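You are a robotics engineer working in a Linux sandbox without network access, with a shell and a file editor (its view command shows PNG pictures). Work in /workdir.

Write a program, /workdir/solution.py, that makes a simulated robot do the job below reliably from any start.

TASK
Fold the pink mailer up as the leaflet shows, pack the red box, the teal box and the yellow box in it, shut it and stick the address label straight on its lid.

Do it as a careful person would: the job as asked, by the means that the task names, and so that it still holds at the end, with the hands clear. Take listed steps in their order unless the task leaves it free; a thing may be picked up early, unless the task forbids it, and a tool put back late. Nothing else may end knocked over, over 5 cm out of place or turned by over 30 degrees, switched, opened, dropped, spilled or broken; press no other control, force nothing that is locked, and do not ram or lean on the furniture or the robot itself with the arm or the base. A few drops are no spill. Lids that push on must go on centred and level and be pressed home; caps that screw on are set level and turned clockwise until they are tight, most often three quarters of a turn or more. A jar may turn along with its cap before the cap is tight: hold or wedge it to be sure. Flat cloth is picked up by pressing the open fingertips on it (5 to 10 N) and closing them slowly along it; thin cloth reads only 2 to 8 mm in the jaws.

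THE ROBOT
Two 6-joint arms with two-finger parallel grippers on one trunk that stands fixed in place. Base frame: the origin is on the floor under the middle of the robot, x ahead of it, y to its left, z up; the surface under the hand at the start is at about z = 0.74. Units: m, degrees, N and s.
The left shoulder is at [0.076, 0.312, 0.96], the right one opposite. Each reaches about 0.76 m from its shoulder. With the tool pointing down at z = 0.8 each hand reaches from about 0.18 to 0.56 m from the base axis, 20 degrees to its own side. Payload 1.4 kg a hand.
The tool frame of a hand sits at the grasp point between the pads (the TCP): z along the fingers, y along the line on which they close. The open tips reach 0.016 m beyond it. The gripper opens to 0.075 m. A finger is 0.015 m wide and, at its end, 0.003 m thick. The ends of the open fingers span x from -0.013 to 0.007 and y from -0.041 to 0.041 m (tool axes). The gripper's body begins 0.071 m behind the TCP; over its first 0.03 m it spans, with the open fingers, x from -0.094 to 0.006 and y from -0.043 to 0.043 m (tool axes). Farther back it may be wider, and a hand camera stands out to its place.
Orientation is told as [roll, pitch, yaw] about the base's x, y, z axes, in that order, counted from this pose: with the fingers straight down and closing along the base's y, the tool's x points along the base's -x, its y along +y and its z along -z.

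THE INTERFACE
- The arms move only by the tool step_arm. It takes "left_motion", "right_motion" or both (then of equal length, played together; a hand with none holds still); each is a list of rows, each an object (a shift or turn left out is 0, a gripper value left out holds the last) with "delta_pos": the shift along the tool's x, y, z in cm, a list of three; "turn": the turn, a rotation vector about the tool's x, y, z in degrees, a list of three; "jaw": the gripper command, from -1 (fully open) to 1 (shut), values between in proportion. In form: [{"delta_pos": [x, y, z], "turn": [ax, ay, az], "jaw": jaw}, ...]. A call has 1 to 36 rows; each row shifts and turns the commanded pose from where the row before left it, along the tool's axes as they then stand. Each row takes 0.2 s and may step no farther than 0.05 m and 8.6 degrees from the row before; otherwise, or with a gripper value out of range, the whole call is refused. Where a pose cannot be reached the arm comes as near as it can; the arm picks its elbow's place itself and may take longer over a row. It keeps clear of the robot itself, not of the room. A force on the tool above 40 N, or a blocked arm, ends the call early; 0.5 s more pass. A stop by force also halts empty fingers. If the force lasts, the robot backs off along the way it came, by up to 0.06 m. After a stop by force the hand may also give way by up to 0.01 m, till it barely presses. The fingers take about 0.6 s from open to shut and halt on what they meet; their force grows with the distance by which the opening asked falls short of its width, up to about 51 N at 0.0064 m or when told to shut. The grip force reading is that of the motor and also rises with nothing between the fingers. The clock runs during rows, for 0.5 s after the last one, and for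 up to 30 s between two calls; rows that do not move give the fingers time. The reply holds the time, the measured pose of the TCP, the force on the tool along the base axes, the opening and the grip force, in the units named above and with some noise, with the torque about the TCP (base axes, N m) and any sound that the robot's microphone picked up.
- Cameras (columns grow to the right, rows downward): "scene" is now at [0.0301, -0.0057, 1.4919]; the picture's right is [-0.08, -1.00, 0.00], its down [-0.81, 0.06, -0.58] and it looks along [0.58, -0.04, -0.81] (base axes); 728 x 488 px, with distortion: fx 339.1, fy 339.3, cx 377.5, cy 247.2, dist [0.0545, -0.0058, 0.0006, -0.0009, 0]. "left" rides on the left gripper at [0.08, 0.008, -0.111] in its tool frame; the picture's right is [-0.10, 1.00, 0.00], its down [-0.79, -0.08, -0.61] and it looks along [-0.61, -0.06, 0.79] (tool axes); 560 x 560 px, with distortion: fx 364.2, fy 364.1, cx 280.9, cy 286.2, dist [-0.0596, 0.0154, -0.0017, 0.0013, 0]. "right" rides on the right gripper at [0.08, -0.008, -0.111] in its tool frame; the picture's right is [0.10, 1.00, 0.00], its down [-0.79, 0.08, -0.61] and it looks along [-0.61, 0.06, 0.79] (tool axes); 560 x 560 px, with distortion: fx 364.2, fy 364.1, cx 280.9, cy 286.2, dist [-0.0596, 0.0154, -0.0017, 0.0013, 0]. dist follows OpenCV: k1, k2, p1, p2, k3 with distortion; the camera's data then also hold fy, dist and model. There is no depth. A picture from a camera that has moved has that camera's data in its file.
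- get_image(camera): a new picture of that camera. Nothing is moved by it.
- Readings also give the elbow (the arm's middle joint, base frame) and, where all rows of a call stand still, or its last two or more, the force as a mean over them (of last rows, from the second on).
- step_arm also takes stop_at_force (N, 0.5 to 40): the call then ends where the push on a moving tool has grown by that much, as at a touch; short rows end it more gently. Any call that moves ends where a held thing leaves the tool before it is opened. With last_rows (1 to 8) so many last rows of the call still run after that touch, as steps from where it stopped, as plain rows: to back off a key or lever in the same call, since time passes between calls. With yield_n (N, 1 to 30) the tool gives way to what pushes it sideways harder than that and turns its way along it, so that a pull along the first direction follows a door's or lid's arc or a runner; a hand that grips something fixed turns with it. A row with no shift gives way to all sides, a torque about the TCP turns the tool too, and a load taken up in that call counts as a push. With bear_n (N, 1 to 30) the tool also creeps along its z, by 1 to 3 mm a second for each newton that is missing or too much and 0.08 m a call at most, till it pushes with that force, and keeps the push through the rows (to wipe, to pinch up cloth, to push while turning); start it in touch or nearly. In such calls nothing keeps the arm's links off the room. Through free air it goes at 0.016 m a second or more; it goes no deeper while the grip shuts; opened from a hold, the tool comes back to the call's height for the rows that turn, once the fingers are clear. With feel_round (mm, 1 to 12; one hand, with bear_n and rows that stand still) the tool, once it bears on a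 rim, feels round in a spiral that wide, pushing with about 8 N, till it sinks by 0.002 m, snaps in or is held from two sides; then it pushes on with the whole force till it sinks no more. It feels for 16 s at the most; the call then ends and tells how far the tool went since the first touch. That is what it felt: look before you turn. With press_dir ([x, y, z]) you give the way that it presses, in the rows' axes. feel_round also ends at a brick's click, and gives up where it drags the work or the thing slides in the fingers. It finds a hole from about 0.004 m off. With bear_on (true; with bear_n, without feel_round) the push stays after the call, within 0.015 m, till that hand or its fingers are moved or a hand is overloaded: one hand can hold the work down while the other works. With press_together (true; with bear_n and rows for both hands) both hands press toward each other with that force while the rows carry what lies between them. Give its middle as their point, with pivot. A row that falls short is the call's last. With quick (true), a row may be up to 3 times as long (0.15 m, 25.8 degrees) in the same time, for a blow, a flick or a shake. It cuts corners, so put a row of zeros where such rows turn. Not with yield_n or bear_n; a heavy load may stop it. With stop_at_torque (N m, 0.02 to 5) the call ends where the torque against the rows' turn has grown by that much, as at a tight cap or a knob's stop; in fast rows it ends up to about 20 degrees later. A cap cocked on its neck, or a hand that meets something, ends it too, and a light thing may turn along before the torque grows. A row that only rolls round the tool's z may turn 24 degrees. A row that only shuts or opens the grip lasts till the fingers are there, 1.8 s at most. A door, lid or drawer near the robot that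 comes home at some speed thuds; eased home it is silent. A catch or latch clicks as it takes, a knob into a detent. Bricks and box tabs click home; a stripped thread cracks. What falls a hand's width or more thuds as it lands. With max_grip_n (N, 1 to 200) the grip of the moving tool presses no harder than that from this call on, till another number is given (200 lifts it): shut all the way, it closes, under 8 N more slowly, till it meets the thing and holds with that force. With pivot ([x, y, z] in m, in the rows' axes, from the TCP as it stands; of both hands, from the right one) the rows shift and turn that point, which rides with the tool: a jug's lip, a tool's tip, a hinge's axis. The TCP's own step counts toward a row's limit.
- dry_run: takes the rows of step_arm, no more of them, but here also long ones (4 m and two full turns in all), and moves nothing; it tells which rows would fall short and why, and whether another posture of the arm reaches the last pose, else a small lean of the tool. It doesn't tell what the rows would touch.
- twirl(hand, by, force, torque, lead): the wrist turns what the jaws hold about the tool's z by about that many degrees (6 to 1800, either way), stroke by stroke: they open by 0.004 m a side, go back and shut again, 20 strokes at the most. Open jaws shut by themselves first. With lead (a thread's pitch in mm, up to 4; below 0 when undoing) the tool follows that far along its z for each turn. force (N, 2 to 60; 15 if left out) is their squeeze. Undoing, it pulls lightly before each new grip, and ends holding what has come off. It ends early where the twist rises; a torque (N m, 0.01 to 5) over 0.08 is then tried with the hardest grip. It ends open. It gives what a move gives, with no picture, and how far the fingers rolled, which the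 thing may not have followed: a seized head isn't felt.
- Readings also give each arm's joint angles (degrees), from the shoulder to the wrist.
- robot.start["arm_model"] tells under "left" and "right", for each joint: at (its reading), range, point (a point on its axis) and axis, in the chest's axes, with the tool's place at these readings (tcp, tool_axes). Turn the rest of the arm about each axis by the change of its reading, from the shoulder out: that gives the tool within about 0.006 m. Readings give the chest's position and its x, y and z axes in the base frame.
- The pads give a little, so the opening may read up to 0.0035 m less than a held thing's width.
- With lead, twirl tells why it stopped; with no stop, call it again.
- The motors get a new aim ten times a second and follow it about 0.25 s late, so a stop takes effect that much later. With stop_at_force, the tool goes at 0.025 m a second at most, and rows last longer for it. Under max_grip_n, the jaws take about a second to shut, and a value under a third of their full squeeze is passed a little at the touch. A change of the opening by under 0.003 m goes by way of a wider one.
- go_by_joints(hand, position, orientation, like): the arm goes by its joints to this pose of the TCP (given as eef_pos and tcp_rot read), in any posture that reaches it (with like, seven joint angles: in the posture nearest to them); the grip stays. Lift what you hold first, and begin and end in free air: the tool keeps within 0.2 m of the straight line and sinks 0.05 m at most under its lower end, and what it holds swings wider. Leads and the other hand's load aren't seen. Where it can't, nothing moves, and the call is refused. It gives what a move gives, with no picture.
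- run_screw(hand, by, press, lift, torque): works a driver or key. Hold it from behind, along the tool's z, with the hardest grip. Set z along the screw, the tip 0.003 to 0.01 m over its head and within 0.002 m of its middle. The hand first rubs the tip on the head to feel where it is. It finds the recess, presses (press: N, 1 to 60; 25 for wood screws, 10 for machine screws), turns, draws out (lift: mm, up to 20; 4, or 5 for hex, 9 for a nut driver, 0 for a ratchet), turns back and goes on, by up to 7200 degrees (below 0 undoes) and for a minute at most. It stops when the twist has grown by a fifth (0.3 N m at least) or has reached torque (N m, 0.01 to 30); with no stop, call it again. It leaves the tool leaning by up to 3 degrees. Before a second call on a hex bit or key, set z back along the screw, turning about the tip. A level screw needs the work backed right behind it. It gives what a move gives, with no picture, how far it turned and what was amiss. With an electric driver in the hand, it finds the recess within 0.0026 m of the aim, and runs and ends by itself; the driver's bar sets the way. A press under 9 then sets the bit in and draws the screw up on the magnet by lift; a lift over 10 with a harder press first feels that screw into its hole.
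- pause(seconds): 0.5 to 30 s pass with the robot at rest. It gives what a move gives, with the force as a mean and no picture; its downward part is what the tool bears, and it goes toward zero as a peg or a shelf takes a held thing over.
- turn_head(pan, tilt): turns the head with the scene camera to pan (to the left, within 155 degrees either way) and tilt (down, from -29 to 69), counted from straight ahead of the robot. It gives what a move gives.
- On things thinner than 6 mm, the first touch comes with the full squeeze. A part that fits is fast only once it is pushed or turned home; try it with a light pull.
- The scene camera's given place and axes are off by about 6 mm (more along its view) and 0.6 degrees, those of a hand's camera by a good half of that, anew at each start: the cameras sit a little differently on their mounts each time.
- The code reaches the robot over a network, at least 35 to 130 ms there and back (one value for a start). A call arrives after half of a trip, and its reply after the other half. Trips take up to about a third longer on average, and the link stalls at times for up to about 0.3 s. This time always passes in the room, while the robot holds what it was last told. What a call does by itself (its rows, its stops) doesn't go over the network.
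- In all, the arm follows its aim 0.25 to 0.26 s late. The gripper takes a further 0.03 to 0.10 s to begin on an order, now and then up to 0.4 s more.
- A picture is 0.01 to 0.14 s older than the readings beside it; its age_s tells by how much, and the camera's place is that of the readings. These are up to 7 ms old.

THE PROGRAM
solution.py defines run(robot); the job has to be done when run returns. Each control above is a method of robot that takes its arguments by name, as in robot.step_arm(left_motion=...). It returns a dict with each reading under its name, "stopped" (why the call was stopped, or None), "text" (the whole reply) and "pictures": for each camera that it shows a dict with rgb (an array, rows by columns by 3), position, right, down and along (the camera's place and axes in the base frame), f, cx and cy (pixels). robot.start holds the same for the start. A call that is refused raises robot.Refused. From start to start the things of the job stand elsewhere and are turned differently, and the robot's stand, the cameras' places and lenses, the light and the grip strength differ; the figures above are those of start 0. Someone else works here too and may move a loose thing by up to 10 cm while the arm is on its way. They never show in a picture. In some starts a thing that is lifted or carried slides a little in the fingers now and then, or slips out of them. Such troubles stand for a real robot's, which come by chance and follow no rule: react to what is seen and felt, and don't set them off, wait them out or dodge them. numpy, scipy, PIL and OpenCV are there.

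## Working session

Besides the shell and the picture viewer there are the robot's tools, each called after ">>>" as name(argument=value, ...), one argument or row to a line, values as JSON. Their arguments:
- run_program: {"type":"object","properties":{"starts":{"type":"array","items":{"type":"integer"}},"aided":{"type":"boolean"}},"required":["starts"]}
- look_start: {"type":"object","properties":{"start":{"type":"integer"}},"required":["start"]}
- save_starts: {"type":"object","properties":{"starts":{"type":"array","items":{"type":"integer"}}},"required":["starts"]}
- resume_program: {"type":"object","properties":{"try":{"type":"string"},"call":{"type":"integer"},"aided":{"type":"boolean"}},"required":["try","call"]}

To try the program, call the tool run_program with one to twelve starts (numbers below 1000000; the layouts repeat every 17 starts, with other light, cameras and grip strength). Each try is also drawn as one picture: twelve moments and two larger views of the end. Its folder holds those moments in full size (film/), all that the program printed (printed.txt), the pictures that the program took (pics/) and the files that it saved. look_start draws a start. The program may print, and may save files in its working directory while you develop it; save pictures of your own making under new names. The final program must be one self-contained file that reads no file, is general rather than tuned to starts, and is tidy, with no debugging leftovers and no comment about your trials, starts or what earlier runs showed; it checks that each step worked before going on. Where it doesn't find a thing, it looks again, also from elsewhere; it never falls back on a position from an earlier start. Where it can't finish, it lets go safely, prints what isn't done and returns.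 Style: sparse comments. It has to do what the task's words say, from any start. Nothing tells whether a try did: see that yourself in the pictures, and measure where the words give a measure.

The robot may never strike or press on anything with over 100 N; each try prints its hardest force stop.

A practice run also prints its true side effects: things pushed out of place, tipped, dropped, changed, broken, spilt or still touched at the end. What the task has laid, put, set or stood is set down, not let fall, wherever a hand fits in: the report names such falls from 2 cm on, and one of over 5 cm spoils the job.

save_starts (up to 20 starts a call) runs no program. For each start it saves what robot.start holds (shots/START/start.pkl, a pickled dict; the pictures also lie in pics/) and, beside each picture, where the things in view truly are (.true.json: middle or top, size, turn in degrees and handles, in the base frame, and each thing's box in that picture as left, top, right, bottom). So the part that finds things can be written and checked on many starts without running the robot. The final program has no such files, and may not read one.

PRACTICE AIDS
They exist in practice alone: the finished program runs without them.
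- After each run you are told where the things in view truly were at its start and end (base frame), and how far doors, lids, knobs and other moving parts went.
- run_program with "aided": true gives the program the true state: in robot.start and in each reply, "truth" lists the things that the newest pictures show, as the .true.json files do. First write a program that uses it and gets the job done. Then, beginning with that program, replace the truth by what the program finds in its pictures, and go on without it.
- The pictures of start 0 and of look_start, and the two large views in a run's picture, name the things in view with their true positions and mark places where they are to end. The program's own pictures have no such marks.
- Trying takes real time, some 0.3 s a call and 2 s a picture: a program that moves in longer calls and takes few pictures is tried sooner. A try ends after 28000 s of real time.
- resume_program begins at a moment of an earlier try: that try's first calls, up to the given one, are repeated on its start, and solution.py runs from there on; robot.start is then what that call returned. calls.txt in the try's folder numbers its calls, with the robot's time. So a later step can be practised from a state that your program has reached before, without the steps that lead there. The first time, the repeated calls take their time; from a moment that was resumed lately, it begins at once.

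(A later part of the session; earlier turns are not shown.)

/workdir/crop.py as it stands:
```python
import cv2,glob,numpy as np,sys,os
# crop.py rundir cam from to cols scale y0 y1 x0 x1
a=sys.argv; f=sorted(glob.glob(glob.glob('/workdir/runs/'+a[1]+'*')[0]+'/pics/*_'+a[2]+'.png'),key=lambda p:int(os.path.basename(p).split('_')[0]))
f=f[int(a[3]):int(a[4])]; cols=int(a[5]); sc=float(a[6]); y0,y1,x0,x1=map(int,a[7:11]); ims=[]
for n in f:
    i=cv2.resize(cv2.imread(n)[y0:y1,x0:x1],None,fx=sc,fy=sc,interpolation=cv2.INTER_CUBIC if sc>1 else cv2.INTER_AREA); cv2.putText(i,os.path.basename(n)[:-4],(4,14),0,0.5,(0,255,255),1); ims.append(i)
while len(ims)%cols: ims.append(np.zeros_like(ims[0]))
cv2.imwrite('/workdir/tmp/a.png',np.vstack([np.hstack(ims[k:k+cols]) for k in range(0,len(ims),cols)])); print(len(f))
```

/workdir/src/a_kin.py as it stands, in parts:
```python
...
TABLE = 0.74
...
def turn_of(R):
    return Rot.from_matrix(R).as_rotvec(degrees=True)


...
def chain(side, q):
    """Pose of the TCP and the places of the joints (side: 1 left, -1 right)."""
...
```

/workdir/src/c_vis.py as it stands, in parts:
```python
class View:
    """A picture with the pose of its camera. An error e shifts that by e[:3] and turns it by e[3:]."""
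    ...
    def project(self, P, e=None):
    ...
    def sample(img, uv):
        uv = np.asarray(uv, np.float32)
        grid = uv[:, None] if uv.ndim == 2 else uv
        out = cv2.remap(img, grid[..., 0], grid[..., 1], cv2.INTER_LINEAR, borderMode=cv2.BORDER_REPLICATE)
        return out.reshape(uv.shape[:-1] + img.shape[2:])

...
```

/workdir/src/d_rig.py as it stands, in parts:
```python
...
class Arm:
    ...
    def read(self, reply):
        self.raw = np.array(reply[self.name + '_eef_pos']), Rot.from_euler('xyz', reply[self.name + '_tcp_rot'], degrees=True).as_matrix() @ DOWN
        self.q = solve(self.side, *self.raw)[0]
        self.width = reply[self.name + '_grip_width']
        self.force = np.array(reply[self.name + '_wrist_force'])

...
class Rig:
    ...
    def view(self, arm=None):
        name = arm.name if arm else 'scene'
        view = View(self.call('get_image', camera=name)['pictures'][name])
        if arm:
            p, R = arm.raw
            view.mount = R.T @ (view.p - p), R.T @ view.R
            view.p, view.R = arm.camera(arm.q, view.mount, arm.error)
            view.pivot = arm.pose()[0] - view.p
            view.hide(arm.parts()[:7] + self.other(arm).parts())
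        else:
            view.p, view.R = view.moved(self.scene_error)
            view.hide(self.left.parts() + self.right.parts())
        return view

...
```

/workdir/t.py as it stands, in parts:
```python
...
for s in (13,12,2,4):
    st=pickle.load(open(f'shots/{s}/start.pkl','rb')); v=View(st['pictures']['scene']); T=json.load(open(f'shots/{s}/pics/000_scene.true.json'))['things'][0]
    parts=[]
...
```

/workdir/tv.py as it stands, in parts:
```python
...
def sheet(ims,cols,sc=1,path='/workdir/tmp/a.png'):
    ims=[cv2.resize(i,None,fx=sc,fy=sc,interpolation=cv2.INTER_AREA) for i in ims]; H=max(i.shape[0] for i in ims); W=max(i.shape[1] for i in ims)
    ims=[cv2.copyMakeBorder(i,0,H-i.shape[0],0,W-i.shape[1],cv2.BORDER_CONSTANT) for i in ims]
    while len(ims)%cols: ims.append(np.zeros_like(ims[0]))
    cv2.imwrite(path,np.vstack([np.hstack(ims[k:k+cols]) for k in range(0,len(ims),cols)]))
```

```bash
cd /workdir && head -22 runs/040_start4/printed.txt | cut -c1-150; python3 crop.py 040_start14 right 9 21 6 0.55 100 560 60 500; cp tmp/a.png tmp/b.png; python3 crop.py 040_start14 left 1 10 5 0.5 0 560 0 560; python3 - <<'E'
import cv2,numpy as np
a=cv2.imread('/workdir/tmp/a.png');b=cv2.imread('/workdir/tmp/b.png');w=max(a.shape[1],b.shape[1])
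cv2.imwrite('/workdir/tmp/a.png',np.vstack([cv2.copyMakeBorder(i,0,0,0,w-i.shape[1],0) for i in (b,a)]))
exec(open('/workdir/tv.py').read())
for f in glob.glob('/workdir/runs/040*/log.pkl'):
    L=pickle.load(open(f,'rb')); A=[];B=[]
    for side,qs,q,raw,F,T,push in L:
        J=[]
        for d in 0.05*np.eye(6):
            p,R,_=chain(side,q+d); J.append(np.r_[(p-raw[0])/np.radians(.05),turn_of(R@raw[1].T)/.05])
        A.append(np.radians(qs-q)); B.append(-np.array(J)@np.r_[F,T])
    A=np.array(A);B=np.array(B); k=(A*B).sum(0)/(A*A).sum(0); print(k,(B-A*k).std(0),B.std(0))
E
```

```text
cal left 9
cal right 9
== prepare: call 45 t 60.4 M356,-3,14 
RIW r two0 N24 F14 [0.2 -1.4 -3.2] 23.7 roll -1.03 w 68 dx 1.22 | z 7.94 ang 0.3 10.8 9.3 OK
RIW r two1 N24 F14 [1.6 -0.9 -3.3] 24.7 roll -1.11 w 63.6 dx 2.73 | z 8.34 ang 0.7 3.2 3.2 -
FW l two0 N16 F10 [1.2 -0.5 -1.9] 18.4 roll -1.12 w 69.1 dx 1.17 | z 7.78 ang 0.1 0.1 0.1 -
   >> ['right hand out of reach, approached as far as the arm can: row 20 (row 20: the arm would meet the other arm; short by 0.027 m and 3.0 degrees)
FW l two1 N16 F10 [1.2 -0.6 -1.9] 19.5 roll -1.13 w 63.9 dx 2.61 | z 7.01 ang 0.3 6.4 0.3 -
   >> ['right hand out of reach, approached as far as the arm can: row 3 (row 3: the arm would meet the other arm; short by 0.004 m and 0.0 degrees)']
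FW l two1 N10 F6 [2.7 -1 -1.1] 10.1 roll -1.06 w 63.6 dx 3.16 | z 8.69 ang 0.5 0.5 0.5 -
   >> ['left hand out of reach, approached as far as the arm can: row 3 (row 3: the arm would meet the other arm; short by 0.004 m and 0.0 degrees)']
   >> ['stopped in row 1 (left hand): the force on the tool passed its limit at 40 N (the readings are from after the stop); the commanded pose is now
FW l two0 N32 F18 [3.2 -3.6 -6.1] 31.8 roll -0.64 w 70.6 dx 1.91 | z 6.38 ang 0.6 8.9 6.9 OK
   >> ['right hand out of reach, approached as far as the arm can: row 4 (row 4: the arm would meet the other arm; short by 0.011 m and 0.0 degrees)']
   >> ['left hand out of reach, approached as far as the arm can: row 1 (row 1: the arm would meet the other arm; short by 0.01 m and 2.0 degrees)']
FW l two1 N32 F18 [4.1 -5.8 -7.1] 31.8 roll -0.56 w 68.1 dx 3.04 | z 5.3 ang 0.4 5.4 0.7 -
   >> ['left hand out of reach, approached as far as the arm can: row 3 (row 3: the arm would meet the other arm; short by 0.01 m and 0.0 degrees)']
!! room right -18 None
   >> ['left hand out of reach, approached as far as the arm can: row 2 (row 2: the arm would meet the other arm; short by 0.034 m and 0.0 degrees)']
LIW l two0 N24 F14 [1.7 0.3 -2.1] 24.2 roll -0.95 w 71.7 dx 1.8 | z 6.19 ang 0 0.1 0.1 -
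   >> ['right hand out of reach, approached as far as the arm can: row 9 (row 9: the arm would meet the other arm; short by 0.023 m and 3.0 degrees)']
   >> ['left hand out of reach, approached as far as the arm can: row 2 (row 2: the arm would meet the other arm; short by 0.005 m and 1.0 degrees)']
12
9
[41.9573 68.2045 68.6253 10.2224  5.8953  5.942 ] [0.2892 1.2399 0.685  0.3241 0.1178 0.0555] [0.3616 3.0299 1.4322 0.5612 0.1656 0.0794]
[-0.2992 11.5488  1.7525  4.5811  1.3741  0.7117] [0.3682 2.7972 1.39   0.4921 0.213  0.0959] [0.3691 3.0496 1.3932 0.5656 0.2262 0.0985]
```

View /workdir/tmp/a.png

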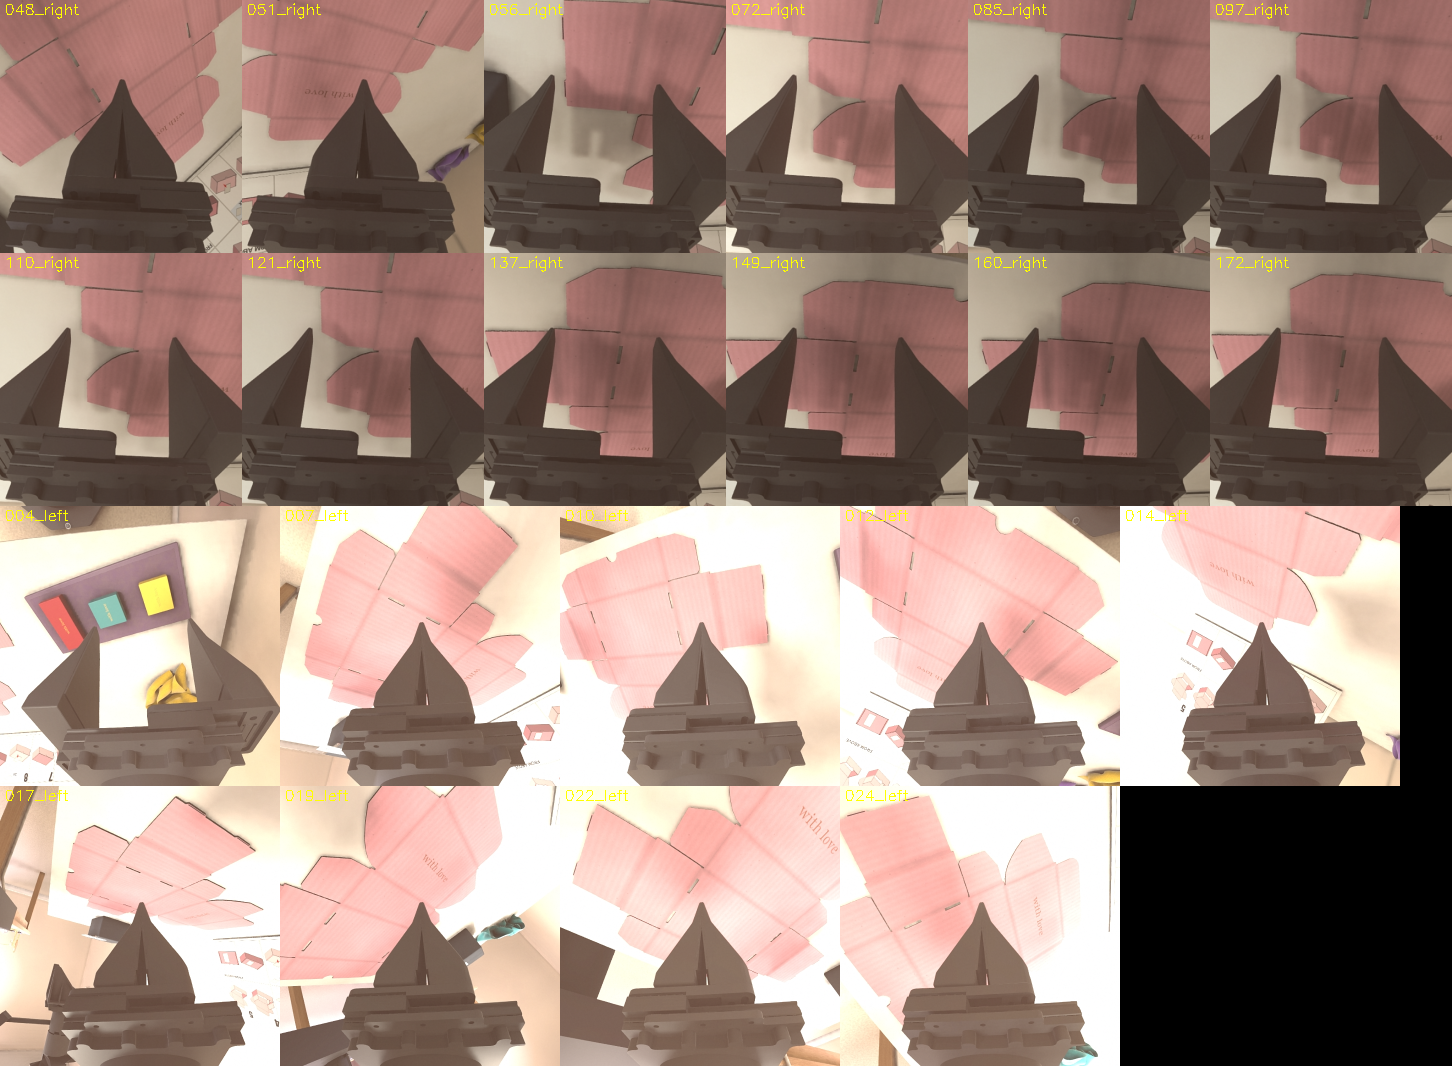

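```bash
cd /workdir && ls runs | tr '\n' ' '; for r in 031 032 033; do echo; echo == $r; tail -22 runs/$r*/printed.txt | cut -c1-170; done 2>/dev/null | tail -60
```

```text
002_start1 003_start0 004_start0 005_start12 006_start4 007_start0 008_start0 009_start0 010_start10 011_start10 012_start10 013_start10 014_start10 015_start4 016_start4 017_start4 018_start4 019_start4 020_start5 021_start5 022_start5 023_start5 024_start5 025_start5 026_start5 027_start5 028_start5 029_start5 030_start5 031_start5 032_start5 033_start5 034_start14 034_start15 034_start9 035_start14 035_start5 036_start14 036_start15 037_start11 037_start15 038_start15 039_start15 040_start14 040_start4 hd-90 jaw1 yaw6 tx0 l5 off37 v0.08: x-3 F8,2 -> x-4 z11 A7
hd-90 jaw1 yaw6 tx0 l5 off37 v0.08: x-3 F7,4 -> x-25 z22 A0
hd-90 jaw1 yaw6 tx0 l5 off37 v0.08: x-3 F8,4 -> x-3 z9 A6
hd-90 jaw1 yaw-6 tx0 l5 off37 v0.08: x-5 F5,4 -> x-5 z8 A5
hd-90 jaw1 yaw-6 tx0 l5 off37 v0.08: x-4 F6,4 -> x-5 z14 A7
hd-90 jaw1 yaw-6 tx0 l5 off37 v0.08: x-4 F5,4 -> x-4 z8 A4
hd-90 jaw-1 yaw0 tx0 l11 off37 v0.08: x-7 F8,3 -> x-32 z18 A1
hd-90 jaw-1 yaw0 tx0 l11 off37 v0.08: x-6 F6,1 -> x-30 z20 A0
hd-90 jaw-1 yaw0 tx0 l11 off37 v0.08: x-5 F5,4 -> x-23 z12 A0
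hd-90 jaw-1 yaw0 tx0 l8 off22 v0.08: x-18 F-0,-0 -> x-14 z20 A0
hd-90 jaw-1 yaw0 tx0 l8 off22 v0.08: x-5 F4,1 -> x-12 z16 A0
hd-90 jaw-1 yaw0 tx0 l8 off22 v0.08: x-5 F4,2 -> x-14 z13 A-0

== 032
press  r c[181 25 -8] m[184.7 25.3 4.8] e[0 0 0] F[1.8 -0.4 5.3] | M[ 0 -10 1] -171/0 TF172
back  r c[283 25 79] m[281.7 25.4 82.7] e[1 0 0] F[-1.5 -1.7 -0.3] | M[ 0 -10 1] -171/0 TF90
hold  l c[-31 2 -35] m[-23.3 2.7 1.7] e[0 -1 0] F[-4.6 -3. 10. ] | M[3 1 1] -171/0 TF90
push  r c[186 -3 -11] m[229.8 2.5 -0.4] e[1 -9 0] F[10. -1. 6.3] | M[3 2 1] -171/0 TF105
up   r c[186 -3 28] m[228.6 0.8 19.8] e[1 -8 0] F[7.2 -0.1 -1.3] | M[3 1 1] -171/0 BW3 LID6 TF104
lid up  r c[163 -3 84] m[192.1 1.6 82.8] e[1 -6 0] F[4.8 0.4 3.2] | M[3 1 1] -172/0 LID50 TF91
away  r c[254 -3 1] m[253.4 -3.3 2.6] e[0 -1 0] F[-0.4 -2.2 0.8] | M[3 2 1] -172/0 LID19 TF90
under  r c[148 5 13] m[154. 4.3 9.7] e[0 -1 0] F[2.9 -0.6 0.4] | M[3 2 1] -172/0 BW6 LID40 TF90
arc  r c[103 5 13] m[129.1 6.8 18.6] e[0 -2 -2] F[11.5 -0.5 6.7] | M[3 2 1] -172/0 LID64 TF90
arc  r c[86 5 21] m[112.3 8.4 13. ] e[1 -4 -1] F[7. 0.6 0.7] | M[1 2 1] -171/0 BW5 LID103 TF90
arc  r c[70 5 37] m[81.9 7.2 28.9] e[1 -3 0] F[2.3 0.1 0.4] | M[0 1 1] -172/0 BW4 LID139 TF89
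arc  r c[53 5 51] m[58.9 7.1 45.6] e[0 0 0] F[0.6 0.7 -0.2] | M[0 1 1] -172/0 BW6 LID139 TF89
arc  r c[30 5 53] m[33.6 4.5 50.3] e[0 0 0] F[1.5 0.4 0. ] | M[0 1 1] -172/0 BW9 LID144 TF89
arc  r c[6 5 45] m[24.8 3.9 47.9] e[-2 -1 -2] F[8.6 -2. 8.2] | M[0 1 1] -172/0 BW15 LLW-1 LID144 RLW-1 TF89
press  r c[-2 5 22] m[24.7 4.2 46.9] e[-1 -2 -2] F[12.4 -1.7 17.2] | M[0 1 1] -172/0 BW14 LLW-2 LID145 RLW-2 TF89
press  r c[-2 5 8] m[24.5 3.9 46.1] e[-2 -2 -2] F[14.2 -2.5 19.9] | M[0 1 1] -172/0 BW14 LLW-2 LID145 RLW-2 TF89
press  r c[-2 5 -6] m[25.7 3.7 44.7] e[-2 -2 -2] F[16.6 -3.3 26.2] | M[0 1 1] -172/0 BW12 LLW-3 LID146 RLW-3 TF88
press  r c[-2 5 -20] m[27.7 2. 39.2] e[-3 -2 -2] F[20.1 -4.6 32.5] | M[0 1 1] -172/0 BW7 LLW-8 LID149 RLW-8 TF87
STOP press stopped in row 2 (right hand): the force on the tool passed its limit at 42 N (the readings are from after the stop); the commanded pose is now the measured on
press  r c[31 -3 47] m[30.9 -2.9 47.2] e[0 0 0] F[0.5 -0.6 2. ] | M[-5 -1 1] -171/0 BW6 LLW-7 LID147 RLW-7 TF87
back  r c[228 5 66] m[221.3 6.1 48.9] e[0 1 0] F[0.3 -0.7 -1.4] | M[-20 7 1] -169/0 LID87 TF88
LLW-1 LID87 RLW-1 TF88

== 033
up   l c[-64 -26 48] m[-73. -30.1 47.9] e[-1 2 -1] F[0.4 0.1 0.4] | M[-1 0 1] -176/0 
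push  l c[-75 30 -14] m[-114.4 24.5 0.5] e[-2 7 0] F[-9. -1.9 5. ] | M[-1 0 1] -176/0 
up   l c[-64 30 50] m[-68. 26.7 48.7] e[-1 1 0] F[0.9 0.3 -0.3] | M[-1 0 1] -176/0 
push  l c[-78 -27 -17] m[-114.5 -25.7 0.3] e[0 7 0] F[-8.4 0.5 6.2] | M[-1 0 1] -176/0 
up   l c[-67 -27 48] m[-72.2 -32.2 45.5] e[-1 2 0] F[1.7 -0.2 -1. ] | M[-2 0 1] -176/0 
push  l c[-78 26 -17] m[-114.6 20.1 0.1] e[-2 7 0] F[-8.5 -1.2 5. ] | M[-2 0 1] -176/0 
up   l c[-67 26 48] m[-73.1 21.1 46.4] e[-1 2 0] F[2. 1.5 -0.3] | M[-2 0 1] -176/0 
Traceback (most recent call last):
  File "solution.py", line 287, in run
    front_wall(g); park(g,'left'); carry(g,'right',[0.38,-0.01,-90]); flap(g); g.pic('scene'); g.frame(); back_wall(g)
    ~~~~~~~~~~^^^
  File "solution.py", line 263, in front_wall
    overfold(g,Work(g,'left',-56,0,180),-90,61.5,'front wall',19,15)
    ~~~~~~~~^^^^^^^^^^^^^^^^^^^^^^^^^^^^^^^^^^^^^^^^^^^^^^^^^^^^^^^^
  File "solution.py", line 256, in overfold
    m.go((-5,y,z0+L+6,hd,0,15),(-28,y,z0+L,hd,0,20),v=0.08,tag='over')
               ~~^~
TypeError: unsupported operand type(s) for +: 'NoneType' and 'float'
```

```bash
cd /workdir && df -h . | tail -1; python3 - <<'E'
exec(open('/workdir/tv.py').read())
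ims=[]
for s in range(17):
    st=pickle.load(open(f'shots/{s}/start.pkl','rb')); v=View(st['pictures']['scene'])
    G=np.stack(np.meshgrid(np.arange(0.95,0.05,-0.004),np.arange(0.7,-0.85,-0.004),[TABLE],indexing='ij'),-1)[:,:,0]
    im=v.sample(v.rgb,v.project(G))[:,:,::-1].copy(); cv2.putText(im,str(s),(4,18),0,0.6,(0,255,255),2)
    for x in (0.2,0.4,0.6): cv2.line(im,(0,int((0.95-x)/.004)),(8,int((0.95-x)/.004)),(0,0,255),2)
    for y in (-.4,0,.4): cv2.line(im,(int((0.7-y)/.004),0),(int((0.7-y)/.004),8),(0,0,255),2)
    ims.append(im)
sheet(ims,4)
print(json.load(open(glob.glob('shots/0/pics/*scene.true.json')[0]))['things'][:3])
print(sorted({t['name'] for f in glob.glob('shots/*/pics/*.true.json') for t in json.load(open(f))['things'] if 'mailer' not in t['name']}))
E
```

```text
/dev/vda        252G  1.9G   80G   3% /
[{'name': 'pink mailer', 'centre': [0.481, -0.059, 0.741], 'size': [0.181, 0.112, 0.002], 'yaw': -115.0, 'tilt': 0, 'foot_top_z': [0.74, 0.742], 'box': [346, 247, 426, 304]}, {'name': 'red box', 'centre': [0.594, 0.277, 0.759], 'size': [0.1, 0.04, 0.018], 'yaw': -89.0, 'tilt': 0, 'foot_top_z': [0.75, 0.768], 'box': [237, 233, 278, 250]}, {'name': 'pink mailer inside', 'top': [0.485, -0.061, 0.742], 'size': [0.142, 0.086], 'yaw': -115.0}]
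['address label', 'purple gift board', 'red box', 'teal box', 'yellow box', 'yellow polishing cloth']
```

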